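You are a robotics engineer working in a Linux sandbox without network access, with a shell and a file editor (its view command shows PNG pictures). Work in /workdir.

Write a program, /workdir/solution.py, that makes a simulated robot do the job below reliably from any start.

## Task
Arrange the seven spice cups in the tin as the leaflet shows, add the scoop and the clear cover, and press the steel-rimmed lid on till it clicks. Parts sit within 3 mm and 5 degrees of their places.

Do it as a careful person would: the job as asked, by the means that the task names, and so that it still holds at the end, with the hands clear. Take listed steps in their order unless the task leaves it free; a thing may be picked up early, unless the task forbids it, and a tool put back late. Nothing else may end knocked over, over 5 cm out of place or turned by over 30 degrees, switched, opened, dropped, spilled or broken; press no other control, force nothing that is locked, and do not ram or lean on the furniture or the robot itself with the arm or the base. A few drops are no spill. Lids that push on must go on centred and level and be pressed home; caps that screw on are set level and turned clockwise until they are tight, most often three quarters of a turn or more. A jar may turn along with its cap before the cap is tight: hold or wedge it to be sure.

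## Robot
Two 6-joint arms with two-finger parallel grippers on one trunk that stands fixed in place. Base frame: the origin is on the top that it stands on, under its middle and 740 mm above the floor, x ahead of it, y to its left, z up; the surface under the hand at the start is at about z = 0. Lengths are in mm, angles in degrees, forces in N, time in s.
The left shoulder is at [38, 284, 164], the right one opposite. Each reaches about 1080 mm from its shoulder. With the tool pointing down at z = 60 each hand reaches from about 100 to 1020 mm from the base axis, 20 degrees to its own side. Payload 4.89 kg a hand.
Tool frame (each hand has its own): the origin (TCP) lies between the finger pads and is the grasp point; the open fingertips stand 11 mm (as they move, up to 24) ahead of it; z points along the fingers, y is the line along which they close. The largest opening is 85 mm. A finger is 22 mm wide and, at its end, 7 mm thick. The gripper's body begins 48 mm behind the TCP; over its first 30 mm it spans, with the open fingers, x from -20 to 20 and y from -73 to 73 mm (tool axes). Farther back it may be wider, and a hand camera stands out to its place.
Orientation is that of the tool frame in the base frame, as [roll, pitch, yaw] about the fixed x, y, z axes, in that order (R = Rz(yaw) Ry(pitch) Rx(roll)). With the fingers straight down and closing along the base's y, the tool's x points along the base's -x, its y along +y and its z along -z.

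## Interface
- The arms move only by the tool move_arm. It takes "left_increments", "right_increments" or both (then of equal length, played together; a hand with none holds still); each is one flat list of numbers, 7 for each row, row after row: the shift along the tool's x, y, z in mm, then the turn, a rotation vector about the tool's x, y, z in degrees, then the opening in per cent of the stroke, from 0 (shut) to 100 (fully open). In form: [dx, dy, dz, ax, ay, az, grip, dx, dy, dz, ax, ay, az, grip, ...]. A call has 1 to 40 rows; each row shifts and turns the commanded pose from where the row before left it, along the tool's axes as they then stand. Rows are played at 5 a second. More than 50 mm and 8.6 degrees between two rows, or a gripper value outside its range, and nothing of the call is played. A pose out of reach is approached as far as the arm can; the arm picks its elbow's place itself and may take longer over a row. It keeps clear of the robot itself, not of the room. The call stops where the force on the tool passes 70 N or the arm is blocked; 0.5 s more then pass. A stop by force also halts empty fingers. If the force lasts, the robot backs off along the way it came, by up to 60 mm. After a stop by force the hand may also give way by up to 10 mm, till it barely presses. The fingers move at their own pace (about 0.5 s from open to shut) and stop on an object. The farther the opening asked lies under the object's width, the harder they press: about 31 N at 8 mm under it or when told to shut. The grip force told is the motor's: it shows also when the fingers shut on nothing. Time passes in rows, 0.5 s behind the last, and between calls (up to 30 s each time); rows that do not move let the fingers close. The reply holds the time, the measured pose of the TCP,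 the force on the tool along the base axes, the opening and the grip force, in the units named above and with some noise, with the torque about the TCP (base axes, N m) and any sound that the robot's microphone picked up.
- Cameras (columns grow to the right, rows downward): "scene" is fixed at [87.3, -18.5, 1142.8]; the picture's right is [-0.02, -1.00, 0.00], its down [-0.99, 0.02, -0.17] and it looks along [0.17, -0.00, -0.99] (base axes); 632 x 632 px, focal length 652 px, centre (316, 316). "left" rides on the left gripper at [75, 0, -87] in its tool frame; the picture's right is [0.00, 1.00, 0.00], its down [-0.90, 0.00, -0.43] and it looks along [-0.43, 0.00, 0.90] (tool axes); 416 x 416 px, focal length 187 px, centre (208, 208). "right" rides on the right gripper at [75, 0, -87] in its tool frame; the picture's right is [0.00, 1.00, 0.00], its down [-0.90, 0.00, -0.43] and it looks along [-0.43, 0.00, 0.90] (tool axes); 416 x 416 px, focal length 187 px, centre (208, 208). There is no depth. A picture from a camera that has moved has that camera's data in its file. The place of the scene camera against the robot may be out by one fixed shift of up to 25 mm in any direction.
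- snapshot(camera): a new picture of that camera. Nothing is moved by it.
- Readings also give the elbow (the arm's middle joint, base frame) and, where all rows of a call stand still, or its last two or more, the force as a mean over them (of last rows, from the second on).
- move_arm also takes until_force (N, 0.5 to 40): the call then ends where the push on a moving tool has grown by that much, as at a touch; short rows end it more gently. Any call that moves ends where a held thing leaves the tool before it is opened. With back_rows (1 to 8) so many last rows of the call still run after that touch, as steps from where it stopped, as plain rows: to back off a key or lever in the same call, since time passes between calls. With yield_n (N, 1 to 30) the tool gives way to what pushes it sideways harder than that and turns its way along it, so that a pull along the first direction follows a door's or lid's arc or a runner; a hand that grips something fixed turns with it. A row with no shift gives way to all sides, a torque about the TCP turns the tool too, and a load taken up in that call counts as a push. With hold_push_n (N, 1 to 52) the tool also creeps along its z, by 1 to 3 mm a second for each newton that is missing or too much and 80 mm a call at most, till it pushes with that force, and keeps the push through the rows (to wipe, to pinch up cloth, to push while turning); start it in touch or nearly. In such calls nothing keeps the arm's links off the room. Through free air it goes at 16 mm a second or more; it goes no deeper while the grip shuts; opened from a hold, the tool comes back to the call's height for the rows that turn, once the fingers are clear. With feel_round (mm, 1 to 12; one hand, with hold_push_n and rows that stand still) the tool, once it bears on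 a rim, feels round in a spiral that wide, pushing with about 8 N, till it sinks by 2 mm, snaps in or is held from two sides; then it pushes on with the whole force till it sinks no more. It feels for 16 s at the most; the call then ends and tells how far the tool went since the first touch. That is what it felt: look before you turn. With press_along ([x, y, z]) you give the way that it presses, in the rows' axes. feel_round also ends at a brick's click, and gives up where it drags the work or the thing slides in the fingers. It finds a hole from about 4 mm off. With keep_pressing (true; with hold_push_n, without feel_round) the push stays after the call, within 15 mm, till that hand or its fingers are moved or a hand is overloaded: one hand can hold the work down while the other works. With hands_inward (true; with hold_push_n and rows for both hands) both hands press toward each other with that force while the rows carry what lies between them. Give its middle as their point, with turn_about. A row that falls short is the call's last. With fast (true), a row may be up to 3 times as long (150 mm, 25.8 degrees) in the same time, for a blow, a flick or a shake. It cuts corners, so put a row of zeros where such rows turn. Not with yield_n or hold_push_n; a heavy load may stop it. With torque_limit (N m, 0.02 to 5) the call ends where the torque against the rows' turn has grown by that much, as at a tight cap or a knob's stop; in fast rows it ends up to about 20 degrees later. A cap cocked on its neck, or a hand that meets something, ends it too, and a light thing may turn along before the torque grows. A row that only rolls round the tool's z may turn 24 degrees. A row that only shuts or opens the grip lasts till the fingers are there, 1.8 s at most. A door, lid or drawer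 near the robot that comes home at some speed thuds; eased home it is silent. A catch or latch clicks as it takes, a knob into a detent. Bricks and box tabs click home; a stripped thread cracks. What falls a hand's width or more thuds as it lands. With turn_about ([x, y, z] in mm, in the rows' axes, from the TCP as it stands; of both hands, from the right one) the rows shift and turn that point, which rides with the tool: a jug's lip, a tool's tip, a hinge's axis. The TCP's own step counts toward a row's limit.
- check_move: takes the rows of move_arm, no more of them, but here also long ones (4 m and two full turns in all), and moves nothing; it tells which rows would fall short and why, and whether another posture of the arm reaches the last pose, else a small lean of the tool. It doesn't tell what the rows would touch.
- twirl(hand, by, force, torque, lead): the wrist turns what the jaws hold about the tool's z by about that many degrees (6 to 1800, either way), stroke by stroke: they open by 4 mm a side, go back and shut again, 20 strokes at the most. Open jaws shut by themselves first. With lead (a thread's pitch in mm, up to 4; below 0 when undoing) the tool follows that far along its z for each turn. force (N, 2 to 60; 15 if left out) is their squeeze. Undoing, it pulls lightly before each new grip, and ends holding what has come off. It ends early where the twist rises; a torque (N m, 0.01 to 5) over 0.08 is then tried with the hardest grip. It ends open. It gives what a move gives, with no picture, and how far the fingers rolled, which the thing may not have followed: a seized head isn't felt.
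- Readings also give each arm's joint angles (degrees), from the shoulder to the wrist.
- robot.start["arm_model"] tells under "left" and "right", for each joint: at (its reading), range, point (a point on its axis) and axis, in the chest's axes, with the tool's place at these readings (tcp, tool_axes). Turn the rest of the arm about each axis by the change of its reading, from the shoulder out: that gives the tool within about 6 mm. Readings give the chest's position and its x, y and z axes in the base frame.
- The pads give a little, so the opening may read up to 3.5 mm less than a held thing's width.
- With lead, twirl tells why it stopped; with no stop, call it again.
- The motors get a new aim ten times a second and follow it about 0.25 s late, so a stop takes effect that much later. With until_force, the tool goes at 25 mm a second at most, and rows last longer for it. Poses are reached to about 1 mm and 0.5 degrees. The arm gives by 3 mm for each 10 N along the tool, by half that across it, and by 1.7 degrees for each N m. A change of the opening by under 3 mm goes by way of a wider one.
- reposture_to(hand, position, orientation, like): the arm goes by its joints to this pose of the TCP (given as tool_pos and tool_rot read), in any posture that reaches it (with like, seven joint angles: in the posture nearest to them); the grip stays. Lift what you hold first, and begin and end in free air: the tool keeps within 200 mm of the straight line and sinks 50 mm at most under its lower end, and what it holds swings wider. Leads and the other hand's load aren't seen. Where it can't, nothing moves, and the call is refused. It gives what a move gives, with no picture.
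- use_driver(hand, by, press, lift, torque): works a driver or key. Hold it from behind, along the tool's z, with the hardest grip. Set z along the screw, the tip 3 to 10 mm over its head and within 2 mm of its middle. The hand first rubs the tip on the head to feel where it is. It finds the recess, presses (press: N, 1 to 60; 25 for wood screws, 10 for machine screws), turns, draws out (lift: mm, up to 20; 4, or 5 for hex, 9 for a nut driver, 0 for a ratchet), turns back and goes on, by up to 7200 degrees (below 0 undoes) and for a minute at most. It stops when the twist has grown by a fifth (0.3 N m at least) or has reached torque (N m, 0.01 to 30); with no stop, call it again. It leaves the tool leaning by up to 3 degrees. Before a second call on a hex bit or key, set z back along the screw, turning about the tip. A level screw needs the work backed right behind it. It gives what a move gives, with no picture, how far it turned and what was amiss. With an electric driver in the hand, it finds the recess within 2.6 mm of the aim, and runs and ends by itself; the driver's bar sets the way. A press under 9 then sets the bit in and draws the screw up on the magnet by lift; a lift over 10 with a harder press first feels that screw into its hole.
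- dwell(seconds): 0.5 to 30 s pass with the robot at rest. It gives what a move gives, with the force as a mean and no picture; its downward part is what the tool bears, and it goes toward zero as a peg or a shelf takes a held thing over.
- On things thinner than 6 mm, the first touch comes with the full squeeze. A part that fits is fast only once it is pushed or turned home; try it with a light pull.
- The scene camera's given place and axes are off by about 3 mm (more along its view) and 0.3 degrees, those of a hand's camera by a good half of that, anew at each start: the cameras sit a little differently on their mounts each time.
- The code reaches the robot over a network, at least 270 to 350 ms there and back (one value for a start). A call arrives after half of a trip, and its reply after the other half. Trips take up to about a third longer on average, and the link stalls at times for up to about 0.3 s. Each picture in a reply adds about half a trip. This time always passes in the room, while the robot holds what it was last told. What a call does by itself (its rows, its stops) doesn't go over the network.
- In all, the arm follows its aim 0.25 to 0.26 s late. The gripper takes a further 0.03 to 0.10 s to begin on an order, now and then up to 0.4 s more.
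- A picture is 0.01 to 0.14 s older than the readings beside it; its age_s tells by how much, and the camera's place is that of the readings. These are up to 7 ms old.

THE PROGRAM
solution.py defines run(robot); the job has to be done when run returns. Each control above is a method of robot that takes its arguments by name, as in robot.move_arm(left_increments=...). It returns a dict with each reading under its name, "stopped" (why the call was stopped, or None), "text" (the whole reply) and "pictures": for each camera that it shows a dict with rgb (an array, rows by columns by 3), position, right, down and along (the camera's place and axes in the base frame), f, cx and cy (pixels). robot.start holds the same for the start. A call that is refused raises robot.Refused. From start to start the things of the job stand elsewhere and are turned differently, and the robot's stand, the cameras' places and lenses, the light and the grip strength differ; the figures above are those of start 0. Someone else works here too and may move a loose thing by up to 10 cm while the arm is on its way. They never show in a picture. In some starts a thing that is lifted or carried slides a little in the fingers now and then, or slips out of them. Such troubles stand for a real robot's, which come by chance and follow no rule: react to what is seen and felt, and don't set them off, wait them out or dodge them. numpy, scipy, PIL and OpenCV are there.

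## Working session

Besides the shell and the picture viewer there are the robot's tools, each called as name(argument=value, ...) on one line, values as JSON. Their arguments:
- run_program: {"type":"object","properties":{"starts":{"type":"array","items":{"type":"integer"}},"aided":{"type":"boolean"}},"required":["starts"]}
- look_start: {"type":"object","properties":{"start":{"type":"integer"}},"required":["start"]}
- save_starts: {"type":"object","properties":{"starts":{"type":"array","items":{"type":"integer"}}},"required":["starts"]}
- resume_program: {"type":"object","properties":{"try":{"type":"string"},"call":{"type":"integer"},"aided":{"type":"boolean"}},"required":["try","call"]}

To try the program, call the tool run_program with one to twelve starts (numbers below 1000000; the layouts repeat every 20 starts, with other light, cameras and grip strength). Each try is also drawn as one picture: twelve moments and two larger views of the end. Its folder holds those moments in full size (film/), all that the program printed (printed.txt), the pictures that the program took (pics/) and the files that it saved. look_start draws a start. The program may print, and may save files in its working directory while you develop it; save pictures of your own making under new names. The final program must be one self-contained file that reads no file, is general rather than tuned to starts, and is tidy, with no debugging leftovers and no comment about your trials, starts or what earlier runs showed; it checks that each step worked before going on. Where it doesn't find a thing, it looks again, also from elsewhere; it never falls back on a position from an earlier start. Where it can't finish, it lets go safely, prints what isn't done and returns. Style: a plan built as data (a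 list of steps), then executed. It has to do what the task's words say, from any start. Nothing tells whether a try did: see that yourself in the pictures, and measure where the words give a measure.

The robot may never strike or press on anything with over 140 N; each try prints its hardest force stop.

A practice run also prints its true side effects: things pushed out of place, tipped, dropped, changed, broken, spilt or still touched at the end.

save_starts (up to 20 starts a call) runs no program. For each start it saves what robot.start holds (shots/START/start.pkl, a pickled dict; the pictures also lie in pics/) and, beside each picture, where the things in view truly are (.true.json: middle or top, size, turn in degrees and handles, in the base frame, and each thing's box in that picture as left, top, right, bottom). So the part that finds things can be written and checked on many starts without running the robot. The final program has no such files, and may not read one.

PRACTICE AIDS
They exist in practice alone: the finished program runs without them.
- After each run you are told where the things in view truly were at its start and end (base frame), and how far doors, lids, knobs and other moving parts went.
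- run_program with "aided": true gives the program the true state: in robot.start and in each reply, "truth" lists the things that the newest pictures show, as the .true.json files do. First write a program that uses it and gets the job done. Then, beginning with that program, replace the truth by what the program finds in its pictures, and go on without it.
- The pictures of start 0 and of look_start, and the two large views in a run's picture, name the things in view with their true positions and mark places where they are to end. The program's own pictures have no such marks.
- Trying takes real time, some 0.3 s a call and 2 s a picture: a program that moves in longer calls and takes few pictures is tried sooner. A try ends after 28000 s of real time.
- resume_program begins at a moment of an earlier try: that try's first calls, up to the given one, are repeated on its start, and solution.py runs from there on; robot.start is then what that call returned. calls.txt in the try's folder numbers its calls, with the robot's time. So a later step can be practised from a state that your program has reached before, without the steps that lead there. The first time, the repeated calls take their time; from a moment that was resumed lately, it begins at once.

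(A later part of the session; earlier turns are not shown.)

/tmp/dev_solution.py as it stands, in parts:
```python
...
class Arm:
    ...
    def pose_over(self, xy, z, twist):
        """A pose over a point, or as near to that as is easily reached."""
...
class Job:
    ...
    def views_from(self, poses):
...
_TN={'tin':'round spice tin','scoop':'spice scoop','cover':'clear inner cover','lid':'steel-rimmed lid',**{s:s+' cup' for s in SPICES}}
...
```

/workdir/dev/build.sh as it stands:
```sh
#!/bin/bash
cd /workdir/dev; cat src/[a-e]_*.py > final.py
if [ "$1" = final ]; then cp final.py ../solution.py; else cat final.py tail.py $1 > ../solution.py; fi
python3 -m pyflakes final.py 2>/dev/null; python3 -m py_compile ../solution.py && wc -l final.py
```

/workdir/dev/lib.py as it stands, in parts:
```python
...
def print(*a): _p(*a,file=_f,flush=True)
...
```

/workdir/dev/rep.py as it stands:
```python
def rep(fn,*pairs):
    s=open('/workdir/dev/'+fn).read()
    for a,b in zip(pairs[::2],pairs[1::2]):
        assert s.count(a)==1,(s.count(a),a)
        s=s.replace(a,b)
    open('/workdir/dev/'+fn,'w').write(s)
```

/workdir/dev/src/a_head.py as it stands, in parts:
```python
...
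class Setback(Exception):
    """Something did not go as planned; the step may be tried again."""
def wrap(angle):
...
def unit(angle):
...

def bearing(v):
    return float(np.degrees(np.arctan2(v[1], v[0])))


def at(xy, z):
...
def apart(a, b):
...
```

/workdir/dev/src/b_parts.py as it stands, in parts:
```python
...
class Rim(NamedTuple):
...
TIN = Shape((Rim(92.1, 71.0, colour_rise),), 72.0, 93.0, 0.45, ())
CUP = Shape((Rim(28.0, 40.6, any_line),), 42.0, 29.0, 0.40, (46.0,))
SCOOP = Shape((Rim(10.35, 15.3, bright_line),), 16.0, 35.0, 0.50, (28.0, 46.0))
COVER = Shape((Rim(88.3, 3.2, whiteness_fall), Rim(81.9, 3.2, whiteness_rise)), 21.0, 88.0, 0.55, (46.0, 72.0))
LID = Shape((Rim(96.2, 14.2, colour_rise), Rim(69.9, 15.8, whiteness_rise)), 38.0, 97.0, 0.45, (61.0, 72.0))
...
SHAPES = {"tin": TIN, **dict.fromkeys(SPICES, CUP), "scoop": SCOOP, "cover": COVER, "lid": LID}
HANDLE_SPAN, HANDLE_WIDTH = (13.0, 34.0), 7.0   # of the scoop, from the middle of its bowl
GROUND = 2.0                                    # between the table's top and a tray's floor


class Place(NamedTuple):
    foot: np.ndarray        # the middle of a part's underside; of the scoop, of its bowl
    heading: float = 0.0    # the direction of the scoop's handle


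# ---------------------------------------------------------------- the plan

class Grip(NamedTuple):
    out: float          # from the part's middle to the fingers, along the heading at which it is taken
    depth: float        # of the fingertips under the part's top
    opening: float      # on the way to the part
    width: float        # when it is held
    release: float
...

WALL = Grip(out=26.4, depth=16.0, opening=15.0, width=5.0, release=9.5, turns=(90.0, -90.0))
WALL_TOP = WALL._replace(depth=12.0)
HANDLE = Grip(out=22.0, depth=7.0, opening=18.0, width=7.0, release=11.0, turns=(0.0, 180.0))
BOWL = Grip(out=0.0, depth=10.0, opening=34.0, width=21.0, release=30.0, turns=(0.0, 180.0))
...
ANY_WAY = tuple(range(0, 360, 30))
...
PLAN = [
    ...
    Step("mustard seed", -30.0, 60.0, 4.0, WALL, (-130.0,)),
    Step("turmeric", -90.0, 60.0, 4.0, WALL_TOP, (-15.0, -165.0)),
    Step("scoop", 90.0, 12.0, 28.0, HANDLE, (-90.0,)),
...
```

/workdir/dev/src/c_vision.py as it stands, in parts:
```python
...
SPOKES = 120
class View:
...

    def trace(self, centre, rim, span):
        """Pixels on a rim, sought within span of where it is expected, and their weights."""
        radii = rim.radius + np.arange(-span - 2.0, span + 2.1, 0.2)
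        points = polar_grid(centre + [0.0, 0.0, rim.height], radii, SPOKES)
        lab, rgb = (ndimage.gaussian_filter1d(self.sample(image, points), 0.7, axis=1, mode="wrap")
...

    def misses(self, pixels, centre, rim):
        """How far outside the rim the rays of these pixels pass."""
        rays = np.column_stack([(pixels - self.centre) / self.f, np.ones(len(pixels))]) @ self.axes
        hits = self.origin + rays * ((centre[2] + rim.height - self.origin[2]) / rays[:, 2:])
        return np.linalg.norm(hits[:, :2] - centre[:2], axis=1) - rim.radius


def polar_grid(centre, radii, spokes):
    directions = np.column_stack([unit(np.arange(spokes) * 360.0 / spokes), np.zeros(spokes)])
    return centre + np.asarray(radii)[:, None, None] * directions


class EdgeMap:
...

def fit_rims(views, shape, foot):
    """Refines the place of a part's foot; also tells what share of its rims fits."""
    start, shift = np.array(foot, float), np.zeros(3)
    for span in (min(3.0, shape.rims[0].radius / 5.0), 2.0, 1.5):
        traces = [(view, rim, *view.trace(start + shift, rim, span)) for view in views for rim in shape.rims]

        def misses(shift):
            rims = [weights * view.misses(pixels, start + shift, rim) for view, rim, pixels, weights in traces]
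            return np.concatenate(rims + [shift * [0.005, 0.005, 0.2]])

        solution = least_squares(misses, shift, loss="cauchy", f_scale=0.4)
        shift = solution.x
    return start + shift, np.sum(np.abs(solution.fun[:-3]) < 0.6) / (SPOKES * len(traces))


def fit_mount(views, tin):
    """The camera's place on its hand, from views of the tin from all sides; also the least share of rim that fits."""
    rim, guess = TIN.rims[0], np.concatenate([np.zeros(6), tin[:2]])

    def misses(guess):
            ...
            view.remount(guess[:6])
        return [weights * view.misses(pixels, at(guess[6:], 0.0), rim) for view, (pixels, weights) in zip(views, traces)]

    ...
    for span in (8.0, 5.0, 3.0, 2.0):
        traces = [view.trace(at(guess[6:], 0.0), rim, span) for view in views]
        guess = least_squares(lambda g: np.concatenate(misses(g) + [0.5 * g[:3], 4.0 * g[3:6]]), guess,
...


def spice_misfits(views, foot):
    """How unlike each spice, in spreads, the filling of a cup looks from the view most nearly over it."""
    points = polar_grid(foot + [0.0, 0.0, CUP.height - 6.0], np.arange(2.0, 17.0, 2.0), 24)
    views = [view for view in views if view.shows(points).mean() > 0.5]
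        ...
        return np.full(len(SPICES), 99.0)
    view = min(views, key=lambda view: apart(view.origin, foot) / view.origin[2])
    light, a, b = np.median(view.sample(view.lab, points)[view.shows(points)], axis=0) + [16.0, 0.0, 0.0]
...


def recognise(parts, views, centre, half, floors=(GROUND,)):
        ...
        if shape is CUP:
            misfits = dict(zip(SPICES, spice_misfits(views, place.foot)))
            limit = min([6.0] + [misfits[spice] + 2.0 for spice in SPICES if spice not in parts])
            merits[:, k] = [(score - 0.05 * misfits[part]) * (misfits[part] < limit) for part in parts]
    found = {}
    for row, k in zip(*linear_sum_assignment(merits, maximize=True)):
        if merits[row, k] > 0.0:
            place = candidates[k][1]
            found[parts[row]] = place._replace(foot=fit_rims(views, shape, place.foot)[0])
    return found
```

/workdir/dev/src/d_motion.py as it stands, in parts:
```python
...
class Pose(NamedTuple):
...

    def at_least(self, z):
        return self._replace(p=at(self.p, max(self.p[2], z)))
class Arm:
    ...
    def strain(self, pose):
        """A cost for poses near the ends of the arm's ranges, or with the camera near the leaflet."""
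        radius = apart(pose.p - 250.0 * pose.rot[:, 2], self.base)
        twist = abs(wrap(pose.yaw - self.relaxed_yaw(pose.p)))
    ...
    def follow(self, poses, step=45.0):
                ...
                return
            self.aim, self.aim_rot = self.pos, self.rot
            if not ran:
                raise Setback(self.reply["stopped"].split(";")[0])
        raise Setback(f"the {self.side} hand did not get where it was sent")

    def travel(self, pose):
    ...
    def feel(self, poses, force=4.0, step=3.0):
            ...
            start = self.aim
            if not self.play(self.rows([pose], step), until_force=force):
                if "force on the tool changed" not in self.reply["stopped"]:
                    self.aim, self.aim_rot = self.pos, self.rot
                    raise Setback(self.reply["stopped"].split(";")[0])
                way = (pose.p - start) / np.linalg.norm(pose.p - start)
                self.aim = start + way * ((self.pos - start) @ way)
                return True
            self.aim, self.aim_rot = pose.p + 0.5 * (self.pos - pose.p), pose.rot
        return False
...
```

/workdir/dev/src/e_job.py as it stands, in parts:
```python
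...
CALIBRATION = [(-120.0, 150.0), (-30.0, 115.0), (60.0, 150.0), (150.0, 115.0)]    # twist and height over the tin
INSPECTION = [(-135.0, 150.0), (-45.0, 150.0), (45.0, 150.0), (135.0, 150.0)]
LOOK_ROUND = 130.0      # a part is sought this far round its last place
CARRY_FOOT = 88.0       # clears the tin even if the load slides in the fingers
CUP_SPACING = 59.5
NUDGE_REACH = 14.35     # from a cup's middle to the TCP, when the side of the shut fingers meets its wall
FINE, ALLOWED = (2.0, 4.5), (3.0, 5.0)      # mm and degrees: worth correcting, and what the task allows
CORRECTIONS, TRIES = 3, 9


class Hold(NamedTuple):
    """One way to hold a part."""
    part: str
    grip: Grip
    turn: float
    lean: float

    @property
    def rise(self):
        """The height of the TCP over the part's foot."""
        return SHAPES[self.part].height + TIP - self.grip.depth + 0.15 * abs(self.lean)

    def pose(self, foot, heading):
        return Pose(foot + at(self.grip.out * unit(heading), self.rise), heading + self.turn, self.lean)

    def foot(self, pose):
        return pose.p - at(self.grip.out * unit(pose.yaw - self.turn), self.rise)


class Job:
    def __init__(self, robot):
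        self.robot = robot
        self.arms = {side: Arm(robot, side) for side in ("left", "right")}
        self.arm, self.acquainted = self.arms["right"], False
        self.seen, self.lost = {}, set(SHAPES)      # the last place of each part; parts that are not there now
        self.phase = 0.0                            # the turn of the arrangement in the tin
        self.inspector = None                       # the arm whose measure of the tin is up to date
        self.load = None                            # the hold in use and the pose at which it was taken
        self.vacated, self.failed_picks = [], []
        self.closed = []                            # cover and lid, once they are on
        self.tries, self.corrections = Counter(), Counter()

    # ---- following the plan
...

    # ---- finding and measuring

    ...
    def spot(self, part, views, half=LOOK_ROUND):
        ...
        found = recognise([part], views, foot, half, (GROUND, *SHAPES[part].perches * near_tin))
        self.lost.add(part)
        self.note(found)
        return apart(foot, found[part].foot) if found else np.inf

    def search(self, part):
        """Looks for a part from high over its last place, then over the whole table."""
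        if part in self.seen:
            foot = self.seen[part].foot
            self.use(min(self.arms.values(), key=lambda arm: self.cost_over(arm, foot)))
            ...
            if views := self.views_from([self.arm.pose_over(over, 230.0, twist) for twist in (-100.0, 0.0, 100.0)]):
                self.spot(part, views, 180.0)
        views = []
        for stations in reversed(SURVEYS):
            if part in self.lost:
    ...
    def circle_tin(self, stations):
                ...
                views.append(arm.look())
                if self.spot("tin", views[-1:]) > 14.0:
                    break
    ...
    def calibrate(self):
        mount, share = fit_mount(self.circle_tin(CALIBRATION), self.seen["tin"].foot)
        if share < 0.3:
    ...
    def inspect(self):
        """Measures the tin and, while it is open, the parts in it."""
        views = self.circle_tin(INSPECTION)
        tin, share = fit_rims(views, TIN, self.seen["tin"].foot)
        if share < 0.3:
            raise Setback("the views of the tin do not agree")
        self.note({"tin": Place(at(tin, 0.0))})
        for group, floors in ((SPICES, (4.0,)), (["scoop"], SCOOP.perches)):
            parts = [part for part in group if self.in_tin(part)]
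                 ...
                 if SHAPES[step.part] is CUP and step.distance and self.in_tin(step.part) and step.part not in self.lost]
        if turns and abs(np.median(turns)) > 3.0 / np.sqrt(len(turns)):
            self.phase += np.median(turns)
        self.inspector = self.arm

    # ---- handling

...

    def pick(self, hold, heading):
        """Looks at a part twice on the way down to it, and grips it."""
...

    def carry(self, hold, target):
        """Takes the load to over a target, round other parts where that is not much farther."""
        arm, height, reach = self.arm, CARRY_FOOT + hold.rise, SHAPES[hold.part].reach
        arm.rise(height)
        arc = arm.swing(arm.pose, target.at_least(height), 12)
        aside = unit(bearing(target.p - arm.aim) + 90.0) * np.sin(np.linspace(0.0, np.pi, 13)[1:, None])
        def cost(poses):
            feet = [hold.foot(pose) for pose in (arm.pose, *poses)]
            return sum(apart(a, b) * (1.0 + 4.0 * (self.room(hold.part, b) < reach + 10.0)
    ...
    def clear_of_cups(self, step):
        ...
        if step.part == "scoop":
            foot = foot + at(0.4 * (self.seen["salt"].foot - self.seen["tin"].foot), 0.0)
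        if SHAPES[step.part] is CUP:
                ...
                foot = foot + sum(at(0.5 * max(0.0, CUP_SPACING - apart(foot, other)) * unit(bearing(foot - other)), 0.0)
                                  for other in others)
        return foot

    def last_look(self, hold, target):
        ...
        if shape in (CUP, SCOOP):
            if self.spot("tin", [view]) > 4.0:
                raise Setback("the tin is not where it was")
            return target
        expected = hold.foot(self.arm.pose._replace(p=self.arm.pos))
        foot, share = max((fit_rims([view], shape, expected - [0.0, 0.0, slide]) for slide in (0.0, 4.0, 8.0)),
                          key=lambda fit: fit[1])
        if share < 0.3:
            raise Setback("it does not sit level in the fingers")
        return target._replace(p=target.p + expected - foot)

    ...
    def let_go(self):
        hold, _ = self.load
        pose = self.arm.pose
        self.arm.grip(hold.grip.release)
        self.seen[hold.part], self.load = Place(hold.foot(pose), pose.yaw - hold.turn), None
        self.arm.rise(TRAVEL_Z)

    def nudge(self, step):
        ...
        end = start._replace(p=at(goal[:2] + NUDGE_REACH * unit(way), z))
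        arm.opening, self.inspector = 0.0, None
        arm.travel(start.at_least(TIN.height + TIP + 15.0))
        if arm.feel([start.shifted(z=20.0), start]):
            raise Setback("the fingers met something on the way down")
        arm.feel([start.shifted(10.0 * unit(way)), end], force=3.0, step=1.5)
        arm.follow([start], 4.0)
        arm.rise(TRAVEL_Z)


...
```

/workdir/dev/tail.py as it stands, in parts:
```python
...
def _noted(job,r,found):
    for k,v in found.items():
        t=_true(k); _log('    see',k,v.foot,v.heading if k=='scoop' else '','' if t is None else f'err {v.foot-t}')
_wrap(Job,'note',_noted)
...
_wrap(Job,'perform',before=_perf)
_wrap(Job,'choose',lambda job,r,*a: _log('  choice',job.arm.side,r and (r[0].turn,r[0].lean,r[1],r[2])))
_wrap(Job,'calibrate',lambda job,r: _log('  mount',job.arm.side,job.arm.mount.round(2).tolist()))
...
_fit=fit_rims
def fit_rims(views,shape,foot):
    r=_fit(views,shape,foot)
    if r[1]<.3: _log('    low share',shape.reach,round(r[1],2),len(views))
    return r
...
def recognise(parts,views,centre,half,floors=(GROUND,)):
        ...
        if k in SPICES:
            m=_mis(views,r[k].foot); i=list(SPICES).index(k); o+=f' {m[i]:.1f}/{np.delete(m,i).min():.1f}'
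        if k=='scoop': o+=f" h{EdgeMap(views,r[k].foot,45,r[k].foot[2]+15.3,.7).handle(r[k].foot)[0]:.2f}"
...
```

```bash
cd /workdir/dev; mkdir -p old && cp -r src old/src_020 && python3 - <<'E'
from rep import rep
rep('src/b_parts.py',
'''    heading: float = 0.0    # the direction of the scoop's handle
''','''    heading: float = 0.0    # the direction of the scoop's handle
    up: np.ndarray = UP     # its axis

    @property
    def tilt(self):
        return np.degrees(np.arccos(min(1.0, self.up[2])))

    def above(self, height):
        return self.foot + height * self.up
''',
'''GROUND = 2.0                                    # between the table's top and a tray's floor
''','''GROUND = 2.0                                    # between the table's top and a tray's floor
UP = np.array([0.0, 0.0, 1.0])
''',
'Rim(10.35, 15.3, bright_line)','Rim(10.35, 15.6, bright_line)',
'WALL = Grip(out=26.4, depth=16.0, opening=15.0, width=5.0, release=9.5,','WALL = Grip(out=26.4, depth=14.0, opening=15.0, width=5.0, release=8.0,',
'HANDLE = Grip(out=22.0, depth=7.0, opening=18.0, width=7.0, release=11.0,','HANDLE = Grip(out=22.0, depth=5.5, opening=18.0, width=7.0, release=9.5,',
'(-15.0, -165.0)','(-13.5, -166.5)')
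rep('src/c_vision.py',
'''    def trace(self, centre, rim, span):''','''    def trace(self, place, rim, span):''',
'''polar_grid(centre + [0.0, 0.0, rim.height], radii, SPOKES)''','''polar_grid(place, rim.height, radii, SPOKES)''',
'''    def misses(self, pixels, centre, rim):
        """How far outside the rim the rays of these pixels pass."""
        rays = np.column_stack([(pixels - self.centre) / self.f, np.ones(len(pixels))]) @ self.axes
        hits = self.origin + rays * ((centre[2] + rim.height - self.origin[2]) / rays[:, 2:])
        return np.linalg.norm(hits[:, :2] - centre[:2], axis=1) - rim.radius


def polar_grid(centre, radii, spokes):
    directions = np.column_stack([unit(np.arange(spokes) * 360.0 / spokes), np.zeros(spokes)])
    return centre + np.asarray(radii)[:, None, None] * directions
''','''    def misses(self, pixels, place, rim):
        """How far outside the rim the rays of these pixels pass."""
        rays = np.column_stack([(pixels - self.centre) / self.f, np.ones(len(pixels))]) @ self.axes
        to_middle = place.above(rim.height) - self.origin
        return np.linalg.norm(rays * (to_middle @ place.up / (rays @ place.up))[:, None] - to_middle, axis=1) - rim.radius


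def polar_grid(place, height, radii, spokes):
    """Points on circles round a part's axis."""
    across = normed(np.cross([0.0, 1.0, 0.0], place.up))
    directions = unit(np.arange(spokes) * 360.0 / spokes) @ np.array([across, np.cross(place.up, across)])
    return place.above(height) + np.asarray(radii)[:, None, None] * directions
''',
'''def fit_rims(views, shape, foot):
    """Refines the place of a part's foot; also tells what share of its rims fits."""
    start, shift = np.array(foot, float), np.zeros(3)
    for span in (min(3.0, shape.rims[0].radius / 5.0), 2.0, 1.5):
        traces = [(view, rim, *view.trace(start + shift, rim, span)) for view in views for rim in shape.rims]

        def misses(shift):
            rims = [weights * view.misses(pixels, start + shift, rim) for view, rim, pixels, weights in traces]
            return np.concatenate(rims + [shift * [0.005, 0.005, 0.2]])

        solution = least_squares(misses, shift, loss="cauchy", f_scale=0.4)
        shift = solution.x
    return start + shift, np.sum(np.abs(solution.fun[:-3]) < 0.6) / (SPOKES * len(traces))
''','''def fit_rims(views, shape, start, askew=False):
    """Refines a part's place, if askew also its tilt and from farther off; tells what share of its rims fits."""
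    def moved(shift):
        return Place(start.foot + shift[:3], start.heading, normed(start.up + at(shift[3:], 0.0)) if askew else start.up)

    def misses(shift):
        place = moved(shift)
        rims = [weights * view.misses(pixels, place, rim) for view, rim, pixels, weights in traces]
        return np.concatenate(rims + [shift * [0.005, 0.005, 0.02 if askew else 0.2, 0.5, 0.5]])

    radius, shift = shape.rims[0].radius, np.zeros(5)
    for span in [*np.sqrt(radius) * np.array([1.5, 1.0, 0.7, 0.5])] * askew + [min(3.0, radius / 5.0), 2.0, 1.5]:
        traces = [(view, rim, *view.trace(moved(shift), rim, span)) for view in views for rim in shape.rims]
        solution = least_squares(misses, shift, loss="cauchy", f_scale=max(0.4, span / 7.0))
        shift = solution.x
    place = moved(shift)
    if shape is SCOOP:
        place = place._replace(heading=EdgeMap(views, place.foot, 40.0, place.above(shape.height)[2], 0.35).handle(place.foot)[1])
    return place, np.sum(np.abs(solution.fun[:-5]) < 0.6) / (SPOKES * len(traces))
''',
'''view.misses(pixels, at(guess[6:], 0.0), rim)''','''view.misses(pixels, Place(at(guess[6:], 0.0)), rim)''',
'''view.trace(at(guess[6:], 0.0), rim, span)''','''view.trace(Place(at(guess[6:], 0.0)), rim, span)''',
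'''np.concatenate([np.zeros(6), tin[:2]])''','''np.concatenate([np.zeros(6), tin.foot[:2]])''',
'''def spice_misfits(views, foot):''','''def spice_misfits(views, place):''',
'''polar_grid(foot + [0.0, 0.0, CUP.height - 6.0], np.arange''','''polar_grid(place, CUP.height - 6.0, np.arange''',
'''    view = min(views, key=lambda view: apart(view.origin, foot) / view.origin[2])''','''    view = max(views, key=lambda view: normed(view.origin - place.foot) @ place.up)''',
'''spice_misfits(views, place.foot)''','''spice_misfits(views, place)''',
'''    found = {}
    for row, k in zip(*linear_sum_assignment(merits, maximize=True)):
        if merits[row, k] > 0.0:
            place = candidates[k][1]
            found[parts[row]] = place._replace(foot=fit_rims(views, shape, place.foot)[0])
    return found
''','''    return {parts[row]: fit_rims(views, shape, candidates[k][1])[0]
            for row, k in zip(*linear_sum_assignment(merits, maximize=True)) if merits[row, k] > 0.0}


def recognise_askew(part, views, centre, half):
    return {}
''')
rep('src/a_head.py','''def bearing(v):''','''def normed(v):
    return v / np.linalg.norm(v)


def bearing(v):''')
rep('src/d_motion.py',
'''    def at_least(self, z):''','''    def backed(self, distance):
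        return self._replace(p=self.p - distance * self.rot[:, 2])

    def at_least(self, z):''',
'''apart(pose.p - 250.0 * pose.rot[:, 2], self.base)''','''apart(pose.backed(250.0).p, self.base)''',
'''            if not self.play(self.rows([pose], step), until_force=force):
                if "force on the tool changed" not in self.reply["stopped"]:
                    self.aim, self.aim_rot = self.pos, self.rot
                    raise Setback(self.reply["stopped"].split(";")[0])
                way = (pose.p - start) / np.linalg.norm(pose.p - start)
                self.aim = start + way * ((self.pos - start) @ way)
                return True
            self.aim,''','''            ran = self.play(self.rows([pose], step), until_force=force)
            if not ran and "force on the tool changed" in self.reply["stopped"]:
                way = normed(pose.p - start)
                self.aim = start + way * ((self.pos - start) @ way)
                return True
            if not ran or np.linalg.norm(self.pos - pose.p) > 4.5:
                raise self.fell_short()
            self.aim,''',
'''            self.aim, self.aim_rot = self.pos, self.rot
            if not ran:
                raise Setback(self.reply["stopped"].split(";")[0])
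        raise Setback(f"the {self.side} hand did not get where it was sent")
''','''            setback = self.fell_short()
            if not ran:
                break
        raise setback

    def fell_short(self):
        """Takes the measured pose for the aim, and tells what stopped the hand."""
        self.aim, self.aim_rot = self.pos, self.rot
        return Setback((self.reply["stopped"] or f"the {self.side} hand did not get where it was sent").split(";")[0])
''')
E
python3 - <<'E'
s=open('/workdir/dev/src/e_job.py').read()
a=s.index('LOOK_ROUND ='); b=s.index('    # ---- finding and measuring')
s=s[:a]+'''LOOK_ROUND = 130.0      # a part is sought this far round its last place
CARRY_FOOT = 88.0       # clears the tin even if the load slides in the fingers
CUP_SPACING = 59.5
NUDGE_REACH = 14.35     # from a cup's middle to the TCP, when the side of the shut fingers meets its wall
FINE, FAIR, ALLOWED = (1.6, 3.0), (2.3, 3.5), (3.0, 5.0)    # mm and degrees off a part's place
TRIES = 14


class Hold(NamedTuple):
    """One way to hold a part."""
    part: str
    grip: Grip
    turn: float
    lean: float

    @property
    def rise(self):
        """The height of the TCP over the part's foot."""
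        return SHAPES[self.part].height + TIP - self.grip.depth + 0.15 * abs(self.lean)

    @property
    def overhang(self):
        """How much of the part the camera has to see behind the TCP."""
        if self.part != "scoop":
            return 12.0
        return self.grip.out + HANDLE_SPAN[0] if self.turn else HANDLE_SPAN[1] - self.grip.out

    def pose(self, place, heading):
        yaw = heading + self.turn
        lean = self.lean - np.degrees(np.arctan2(place.up[:2] @ unit(yaw), place.up[2]))
        return Pose(place.above(self.rise) + at(self.grip.out * unit(heading), 0.0), yaw, lean)

    def place(self, pose):
        heading = pose.yaw - self.turn
        return Place(pose.p - at(self.grip.out * unit(heading), self.rise), heading)


class Job:
    def __init__(self, robot):
        self.robot = robot
        self.arms = {side: Arm(robot, side) for side in ("left", "right")}
        self.arm, self.acquainted = self.arms["right"], False
        self.seen, self.lost = {}, set(SHAPES)      # the last place of each part; parts that are not there now
        self.homes = {}                             # where the round parts were first taken from
        self.phase = 0.0                            # the turn of the arrangement in the tin
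        self.measured = False                       # the tin and its contents, by this arm and since the last touch
        self.load = None                            # the hold in use and the pose at which it was taken
        self.closed = []                            # cover and lid, once they are on
        self.failed_picks = []
        self.tries, self.corrections = Counter(), Counter()

    # ---- following the plan

    def execute(self):
        """Works at the first step that is not done, until all are or one has used up its tries."""
        while steps := self.remaining():
            step = steps[0]
            if self.tries[step.part] == TRIES:
                return
            self.tries[step.part] += 1
            try:
                self.perform(step)
            except (Setback, self.robot.Refused) as trouble:
                print(f"{step.part}: {trouble}")
                self.recover()

    def remaining(self):
        return [step for step in PLAN if not self.is_done(step)]

    def is_done(self, step):
        """A part that is hard to correct, or has been corrected already, is given more of the task's tolerance."""
        part = step.part
        if SHAPES[part] in (COVER, LID):
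            return part in self.closed
        if self.closed:
            return True
        if part in self.lost or not self.in_tin(part) or self.is_astray(step):
            return False
        hard = part == "scoop" or part == "salt" and self.in_tin("scoop")
        return np.all(self.error(step) <= (FINE, FINE, FAIR, FAIR, ALLOWED)[min(4, self.corrections[part] + 2 * hard)])

    def is_astray(self, step):
        """Whether a part lies in or on the tin so that it has to be taken away first."""
        part, shape = step.part, SHAPES[step.part]
        if part in self.lost or part in self.closed:
            return False
        if shape in (COVER, LID):
            return apart(self.seen[part].foot, self.seen["tin"].foot) < TIN.reach + shape.reach - 5.0
        place = self.seen[part]
        return self.in_tin(part) and (place.tilt > 0.0 or abs(place.foot[2] - step.floor) > 6.0
                                      or self.error(step)[0] > (45.0 if shape is CUP else 8.0))

    def goal(self, step):
        xy = self.seen["tin"].foot[:2] + step.distance * unit(self.phase + step.direction)
        return Place(at(xy, step.floor), self.phase + step.headings[0])

    def error(self, step):
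        """How far a part is from its place, in mm and degrees."""
        place, goal = self.seen[step.part], self.goal(step)
        return np.array([apart(place.foot, goal.foot), abs(wrap(place.heading - goal.heading)) * (step.part == "scoop")])

    def in_tin(self, part):
        return part in self.seen and apart(self.seen[part].foot, self.seen["tin"].foot) < TIN.reach

    def perform(self, step):
        """Does the next thing that a step needs."""
        part = step.part
        if not self.acquainted:
            self.get_acquainted()
        if part in self.lost:
            self.search(part)
        if strays := [other for other in PLAN if self.is_astray(other)]:
            topmost = max(strays, key=lambda other: self.seen[other.part].foot[2])
            self.set_aside(topmost.part, topmost.grip)
        elif "tin" in self.lost:
            self.search("tin")
        elif not self.measured:
            self.inspect()
        elif part == "salt" and self.in_tin("scoop"):
            self.set_aside("scoop", HANDLE)
        elif SHAPES[part] is CUP and self.in_tin(part):
            self.nudge(step)
        else:
            self.bring(step)

    def bring(self, step):
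        """Takes a part to its place in the tin and checks it there."""
        part = step.part
        self.corrections[part] += self.in_tin(part)
        choice = self.choose(part, step.grip, self.goal(step), self.phase + np.array(step.headings), measure=True)
        if choice is None and part == "scoop":
            return self.set_aside(part, BOWL)
        if choice is None:
            raise Setback("neither hand can bring it to the tin")
        hold, pick_heading, set_heading = choice
        self.pick(hold, pick_heading)
        target = hold.pose(self.clear_of_cups(step), set_heading)
        self.carry(hold, target)
        self.seat(hold, self.last_look(hold, target))
        clicked = any(self.arm.press(force) for force in step.presses)
        self.let_go()
        if step.presses and not clicked:
            raise Setback("no click was heard")
        if SHAPES[part] in (COVER, LID):
            self.closed.append(part)
        else:
            self.inspect()

    def set_aside(self, part, grip):
        """Puts a part down outside the tin, where one of about its size stood."""
        def cost(foot):
            return (min(self.cost_over(arm, foot) for arm in self.arms.values())
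                    + 10.0 * max(0.0, SHAPES[part].reach + 45.0 - self.room(part, foot)))

        spots = [foot for name, foot in self.homes.items() if abs(SHAPES[name].reach - SHAPES[part].reach) < 10.0
                 and apart(foot, self.seen["tin"].foot) > TIN.reach]
        if not spots:
            raise Setback(f"there is no free spot for the {part}")
        goal = Place(min(spots, key=cost) - [12.0 * (part == "scoop"), 0.0, 0.0])
        choice = self.choose(part, grip, goal, (0.0,) if part == "scoop" else ANY_WAY, measure=False)
        if choice is None:
            raise Setback(f"neither hand can take the {part}")
        hold, pick_heading, set_heading = choice
        self.pick(hold, pick_heading)
        self.carry(hold, hold.pose(goal, set_heading))
        self.arm.feel([hold.pose(goal, set_heading).shifted(z=z) for z in (30.0, -8.0)])
        self.let_go()

    def recover(self):
        """Puts back what the hand holds and takes the hand up."""
        self.measured = False
        for go_back in (True, False):
            try:
                if self.load:
                    self.put_back(go_back)
                self.arm.rise(TRAVEL_Z)
                return
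            except Setback as trouble:
                print(f"while letting go: {trouble}")

    def put_back(self, go_back):
        hold, origin = self.load
        if go_back and self.holds(hold):
            self.carry(hold, origin)
        if self.holds(hold):
            self.arm.feel([self.arm.pose._replace(p=at(self.arm.aim, hold.rise - 6.0))])
        self.lost.add(hold.part)
        self.let_go()

    # ---- choosing the arm and the hold

    def use(self, arm):
        for other in self.arms.values():
            if other is not arm:
                other.park()
        self.measured &= arm is self.arm
        self.arm = arm
        arm.unpark()

    def cost_over(self, arm, foot):
        return arm.strain(Pose(foot, arm.relaxed_yaw(foot))) + 40.0 * (arm is not self.arm)

    def room(self, part, xy):
        """The distance from a point to the tin's wall or to the nearest other part."""
        gaps = [abs(apart(xy, place.foot) - TIN.reach) if name == "tin" else apart(xy, place.foot) - SHAPES[name].reach
                for name, place in self.seen.items() if name != part]
        return min(gaps)

    def options(self, arm, part, grip, goal, set_headings):
        """All ways for an arm to move a part, as (cost, hold, heading to take it at, heading to set it at), best first."""
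        place, options = self.seen[part], []
        for hold in (Hold(part, grip, turn, lean) for turn in grip.turns for lean in grip.leans):
            set_cost, set_heading = min((arm.strain(hold.pose(goal, heading)), heading) for heading in set_headings)
            for heading in [place.heading] if part == "scoop" else range(0, 360, 10):
                pose = hold.pose(place, heading)
                cost = set_cost + arm.strain(pose) + 40.0 * (arm is not self.arm) + 0.2 * max(0.0, hold.turn - 90.0)
                cost += 1500.0 * abs(pose.rot[:, 1] @ place.up)
                if SHAPES[part] is CUP:
                    cost += 6.0 * max(0.0, 35.0 - self.room(part, place.foot[:2] + 42.0 * unit(heading)))
                failures = sum(failed == hold and abs(wrap(yaw - pose.yaw)) < 25.0 for failed, yaw in self.failed_picks)
                if failures < 3:
                    options.append((cost + 100.0 * failures, hold, heading, set_heading))
        return sorted((option for option in options if option[0] < 2000.0), key=lambda option: option[0])

    def choose(self, part, grip, goal, set_headings, measure):
        """Readies the arm best placed to move a part, and gives the best way that it can do, if any."""
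        ranked = [(options, arm) for arm in self.arms.values()
                  if (options := self.options(arm, part, grip, goal, set_headings))]
        for options, arm in sorted(ranked, key=lambda entry: entry[0][0][0]):
            self.use(arm)
            if measure and not self.measured:
                self.inspect()
            for _, hold, pick_heading, set_heading in options[:40]:
                grasp = hold.pose(self.seen[part], pick_heading)
                poses = self.station(hold, grasp, STATION_GAPS[0]), grasp, hold.pose(goal, set_heading)
                if all(arm.can_follow(arm.route(pose.shifted(z=-3.0))) for pose in poses):
                    return hold, pick_heading, set_heading
        return None

'''+s[b:]
s=s.replace('''INSPECTION = [(-135.0, 150.0), (-45.0, 150.0), (45.0, 150.0), (135.0, 150.0)]
''','''INSPECTION = [(-135.0, 150.0), (-45.0, 150.0), (45.0, 150.0), (135.0, 150.0)]
STATION_GAPS = (65.0, 25.0)     # of the fingertips over a part, where the hand looks at it on its way down
''')
open('/workdir/dev/src/e_job.py','w').write(s)
import sys; sys.path.insert(0,'/workdir/dev')
from rep import rep
rep('src/e_job.py',
'''        self.lost.add(part)
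        self.note(found)
        return apart(foot, found[part].foot) if found else np.inf
''','''        self.lost.add(part)
        self.note(found)
        return apart(foot, found[part].foot) if found else np.inf

    def shows_tin_unmoved(self, view):
        place, share = fit_rims([view], TIN, self.seen["tin"])
        return share > 0.43 and apart(place.foot, self.seen["tin"].foot) < 4.0
''',
'''                self.spot(part, views, 180.0)
''','''                self.spot(part, views, 180.0)
                self.note(recognise_askew(part, views, foot, 100.0))
''',
'''                if self.spot("tin", views[-1:]) > 14.0:''','''                if not self.shows_tin_unmoved(views[-1]) and self.spot("tin", views[-1:]) > 14.0:''',
'''fit_mount(self.circle_tin(CALIBRATION), self.seen["tin"].foot)''','''fit_mount(self.circle_tin(CALIBRATION), self.seen["tin"])''',
'''        views = self.circle_tin(INSPECTION)
        tin, share = fit_rims(views, TIN, self.seen["tin"].foot)
        if share < 0.3:
            raise Setback("the views of the tin do not agree")
        self.note({"tin": Place(at(tin, 0.0))})
''','''        if not self.arm.calibrated:
            self.calibrate()
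        views = self.circle_tin(INSPECTION)
        place, share = fit_rims(views, TIN, self.seen["tin"])
        if share < 0.3:
            raise Setback("the views of the tin do not agree")
        tin = at(place.foot, 0.0)
        self.note({"tin": Place(tin)})
''',
'3.0 / np.sqrt(len(turns))','2.2 / np.sqrt(len(turns))',
'''        self.inspector = self.arm

''','''        self.measured = True

''',
'''        arm.opening, self.inspector = 0.0, None
''','''        self.corrections[step.part] += 1
        arm.opening = 0.0
''',
'''        arm.feel([start.shifted(10.0 * unit(way)), end], force=3.0, step=1.5)
        arm.follow([start], 4.0)
        arm.rise(TRAVEL_Z)
''','''        arm.feel([end.shifted(-6.0 * unit(way)), end], force=3.0, step=1.5)
        arm.follow([arm.pose.shifted(-10.0 * unit(way))], 4.0)
        arm.rise(TRAVEL_Z)
        self.seen[step.part] = Place(goal)
        self.inspect()
''',
'''            feet = [hold.foot(pose) for pose in (arm.pose, *poses)]''','''            feet = [hold.place(pose).foot for pose in (arm.pose, *poses)]''',
'''        arm.rise(height)
''','''        arm.rise(height + reach * abs(np.sin(np.radians(arm.pose.lean - hold.lean))))
''',
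'''            foot = foot + at(0.4 * (self.seen["salt"].foot - self.seen["tin"].foot), 0.0)''','''            foot = foot + at(0.5 * (self.seen["salt"].foot - self.seen["tin"].foot)[:2] + 0.6 * unit(step.direction), 0.0)''',
'''                                  for other in others)
        return foot
''','''                                  for other in others)
        return Place(foot)
''',
'''            if self.spot("tin", [view]) > 4.0:
                raise''','''            if not self.shows_tin_unmoved(view):
                raise''',
'''        expected = hold.foot(self.arm.pose._replace(p=self.arm.pos))
        foot, share = max((fit_rims([view], shape, expected - [0.0, 0.0, slide]) for slide in (0.0, 4.0, 8.0)),
                          key=lambda fit: fit[1])
''','''        expected = hold.place(self.arm.pose._replace(p=self.arm.pos)).foot
        place, share = max((fit_rims([view], shape, Place(expected - slide * UP)) for slide in (0.0, 4.0, 8.0)),
                           key=lambda fit: fit[1])
''','target.p + expected - foot)','target.p + expected - place.foot)',
'''        hold, _ = self.load
        pose = self.arm.pose
        self.arm.grip(hold.grip.release)
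        self.seen[hold.part], self.load = Place(hold.foot(pose), pose.yaw - hold.turn), None
''','''        """Eases the squeeze before opening, so that the fingers do not spring apart."""
        hold, _ = self.load
        self.arm.grip(hold.grip.width - 1.5)
        self.arm.grip(hold.grip.release)
        self.seen[hold.part], self.load, self.measured = hold.place(self.arm.pose), None, False
''')
s=open('/workdir/dev/src/e_job.py').read()
a=s.index('    def pick(self'); b=s.index('    def carry(self')
s=s[:a]+'''    def station(self, hold, grasp, gap):
        """A pose over a grasp from which the fingers do not hide the part."""
        stand_off = max(0.0, hold.overhang + 20.0 - 0.6 * gap)
        pose = grasp.shifted(stand_off * unit(grasp.yaw), hold.grip.depth + gap)
        over_wall = abs(apart(pose.p, self.seen["tin"].foot) - TIN.reach) < 45.0
        return pose.at_least(TIN.height + TIP + 8.0) if over_wall else pose

    def approach(self, hold, heading):
        """Goes down toward a part and, if it stands level, measures it on the way; gives the pose to grip it at."""
        arm, part = self.arm, hold.part

        def grasp():
            return hold.pose(self.seen[part], self.seen[part].heading if part == "scoop" else heading)

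        arm.travel(self.station(hold, grasp(), STATION_GAPS[0]))
        if self.seen[part].tilt > 0.0:
            return grasp()
        views = [arm.look()]
        if self.spot(part, views) > 15.0:
            raise Setback("it is not where it was")
        lower = self.station(hold, grasp(), STATION_GAPS[1])
        if arm.can_follow([lower]):
            if arm.feel([lower], step=5.0):
                raise Setback("something is in the hand's way")
            views.append(arm.look())
            if self.spot(part, views[1:]) > 4.0:
                raise Setback("it is not where it was")
            self.note({part: fit_rims(views, SHAPES[part], self.seen[part])[0]})
        return grasp()

    def pick(self, hold, heading):
        arm, part = self.arm, hold.part
        opening = arm.opening = min(hold.grip.opening, hold.grip.release + 3.0) if self.in_tin(part) else hold.grip.opening
        self.failed_picks.append((hold, heading + hold.turn))
        grasp = self.approach(hold, heading)
        ready = grasp.backed(hold.grip.depth + 4.0)
        if arm.feel([ready.at_least(arm.aim[2]), ready, grasp]):
            self.lost.add(part)
            raise Setback("the fingers met something on the way down")
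        arm.grip(0.0)
        if not self.holds(hold):
            arm.grip(opening)
            self.lost.add(part)
            raise Setback("the fingers did not close on it")
        self.failed_picks.pop()
        self.load = hold, grasp
        if part != "scoop":
            self.homes.setdefault(part, self.seen[part].foot)

'''+s[b:]
open('/workdir/dev/src/e_job.py','w').write(s)
rep('tail.py','''def fit_rims(views,shape,foot):
    r=_fit(views,shape,foot)
    if r[1]<.3:''','''def fit_rims(views,shape,foot,askew=False):
    r=_fit(views,shape,foot,askew)
    if r[1]<.3 and not askew:''','m=_mis(views,r[k].foot)','m=_mis(views,r[k])',
"_log('    see',k,v.foot,v.heading if k=='scoop' else '',","_log('    see',k,v.foot,v.heading if k=='scoop' else f'tilt {v.tilt:.0f} {bearing(v.up):.0f}' if v.tilt else '',",
"_wrap(Job,'choose',lambda job,r,*a:","_wrap(Job,'set_aside',before=lambda job,part,grip: (print('aside',part),_log('ASIDE',part)))\n_wrap(Job,'choose',lambda job,r,*a,**k:")
E
./build.sh; grep -n inspector src/*
```

```text
1061 final.py
```

```bash
cd /workdir/dev; cat > x_dropdata.py <<'E'

# ======== test: drop things on the way, look, go on
def run(robot):
    rng=np.random.default_rng(int(abs(robot.start['right_tool_pos'][0]*977+robot.start['left_tool_pos'][1]*131)))
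    job=Job(robot); job.get_acquainted(); job.inspect()
    def drop(step,lo,hi):
        part=step.part; _S['part']=part
        ch=job.choose(part,step.grip,job.goal(step),job.phase+np.array(step.headings),False)
        if not ch: return
        if not job.arm.calibrated: job.inspect()
        hold,ph,sh=ch; job.pick(hold,ph); arm=job.arm; target=hold.pose(job.goal(step),sh)
        if hi==0:
            job.carry(hold,target); job.seat(hold,target); job.let_go(); return
        got=[]; f=arm.follow
        arm.rise(CARRY_FOOT+hold.rise)
        arm.follow=lambda poses,step=45.: got.append(poses) if len(poses)==12 else None
        job.carry(hold,target); del arm.follow
        way=[arm.pose]+got[0]; togo=rng.uniform(lo,hi)
        L=np.cumsum([0]+[apart(hold.place(a).foot,hold.place(b).foot) for a,b in zip(way,way[1:])]); s=max(1,L[-1]-togo); k=int(np.searchsorted(L,s)); u=(s-L[k-1])/(L[k]-L[k-1])
        mid=Pose(way[k-1].p+u*(way[k].p-way[k-1].p),way[k-1].yaw+u*wrap(way[k].yaw-way[k-1].yaw),way[k].lean)
        arm.follow(way[1:k]+[mid]); arm.grip(hold.grip.opening+5); job.load=None; job.seen[part]=hold.place(mid); arm.rise(TRAVEL_Z+20)
        foot=job.seen[part].foot; _S['part']='DROP '+part
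        job.views_from([arm.pose_over(np.minimum(foot[:2],(470,9999)),230.,tw) for tw in (-100.,0.,100.)])
        t=_S['truth'][_TN[part]]; tin=_S['truth'][_TN['tin']]['centre']
        msg=f"DROP {part} at {apart(foot,job.seen['tin'].foot):.0f} -> d {apart(t['centre'],tin):.0f} moved {apart(t['centre'],foot):.0f} z {t['centre'][2]} tilt {t['tilt']}"; print(msg); _log(msg)
        job.seen[part]=Place(at(t['centre'],4)); job.note({'tin':Place(at(tin,0))})
    for step in PLAN:
        try:
            if SHAPES[step.part] is CUP: drop(step,*((0,0) if rng.random()<.45 else (15,90) if step.part!='salt' else (40,150)))
            elif step.part=='scoop': drop(step,0,250)
            elif step.part=='cover': drop(step,20,170) if rng.random()<.5 else None
            else: drop(step,20,180)
        except Setback as e:
            print(step.part,e); job.recover()
E
./build.sh x_dropdata.py
```

```text
1061 final.py
```

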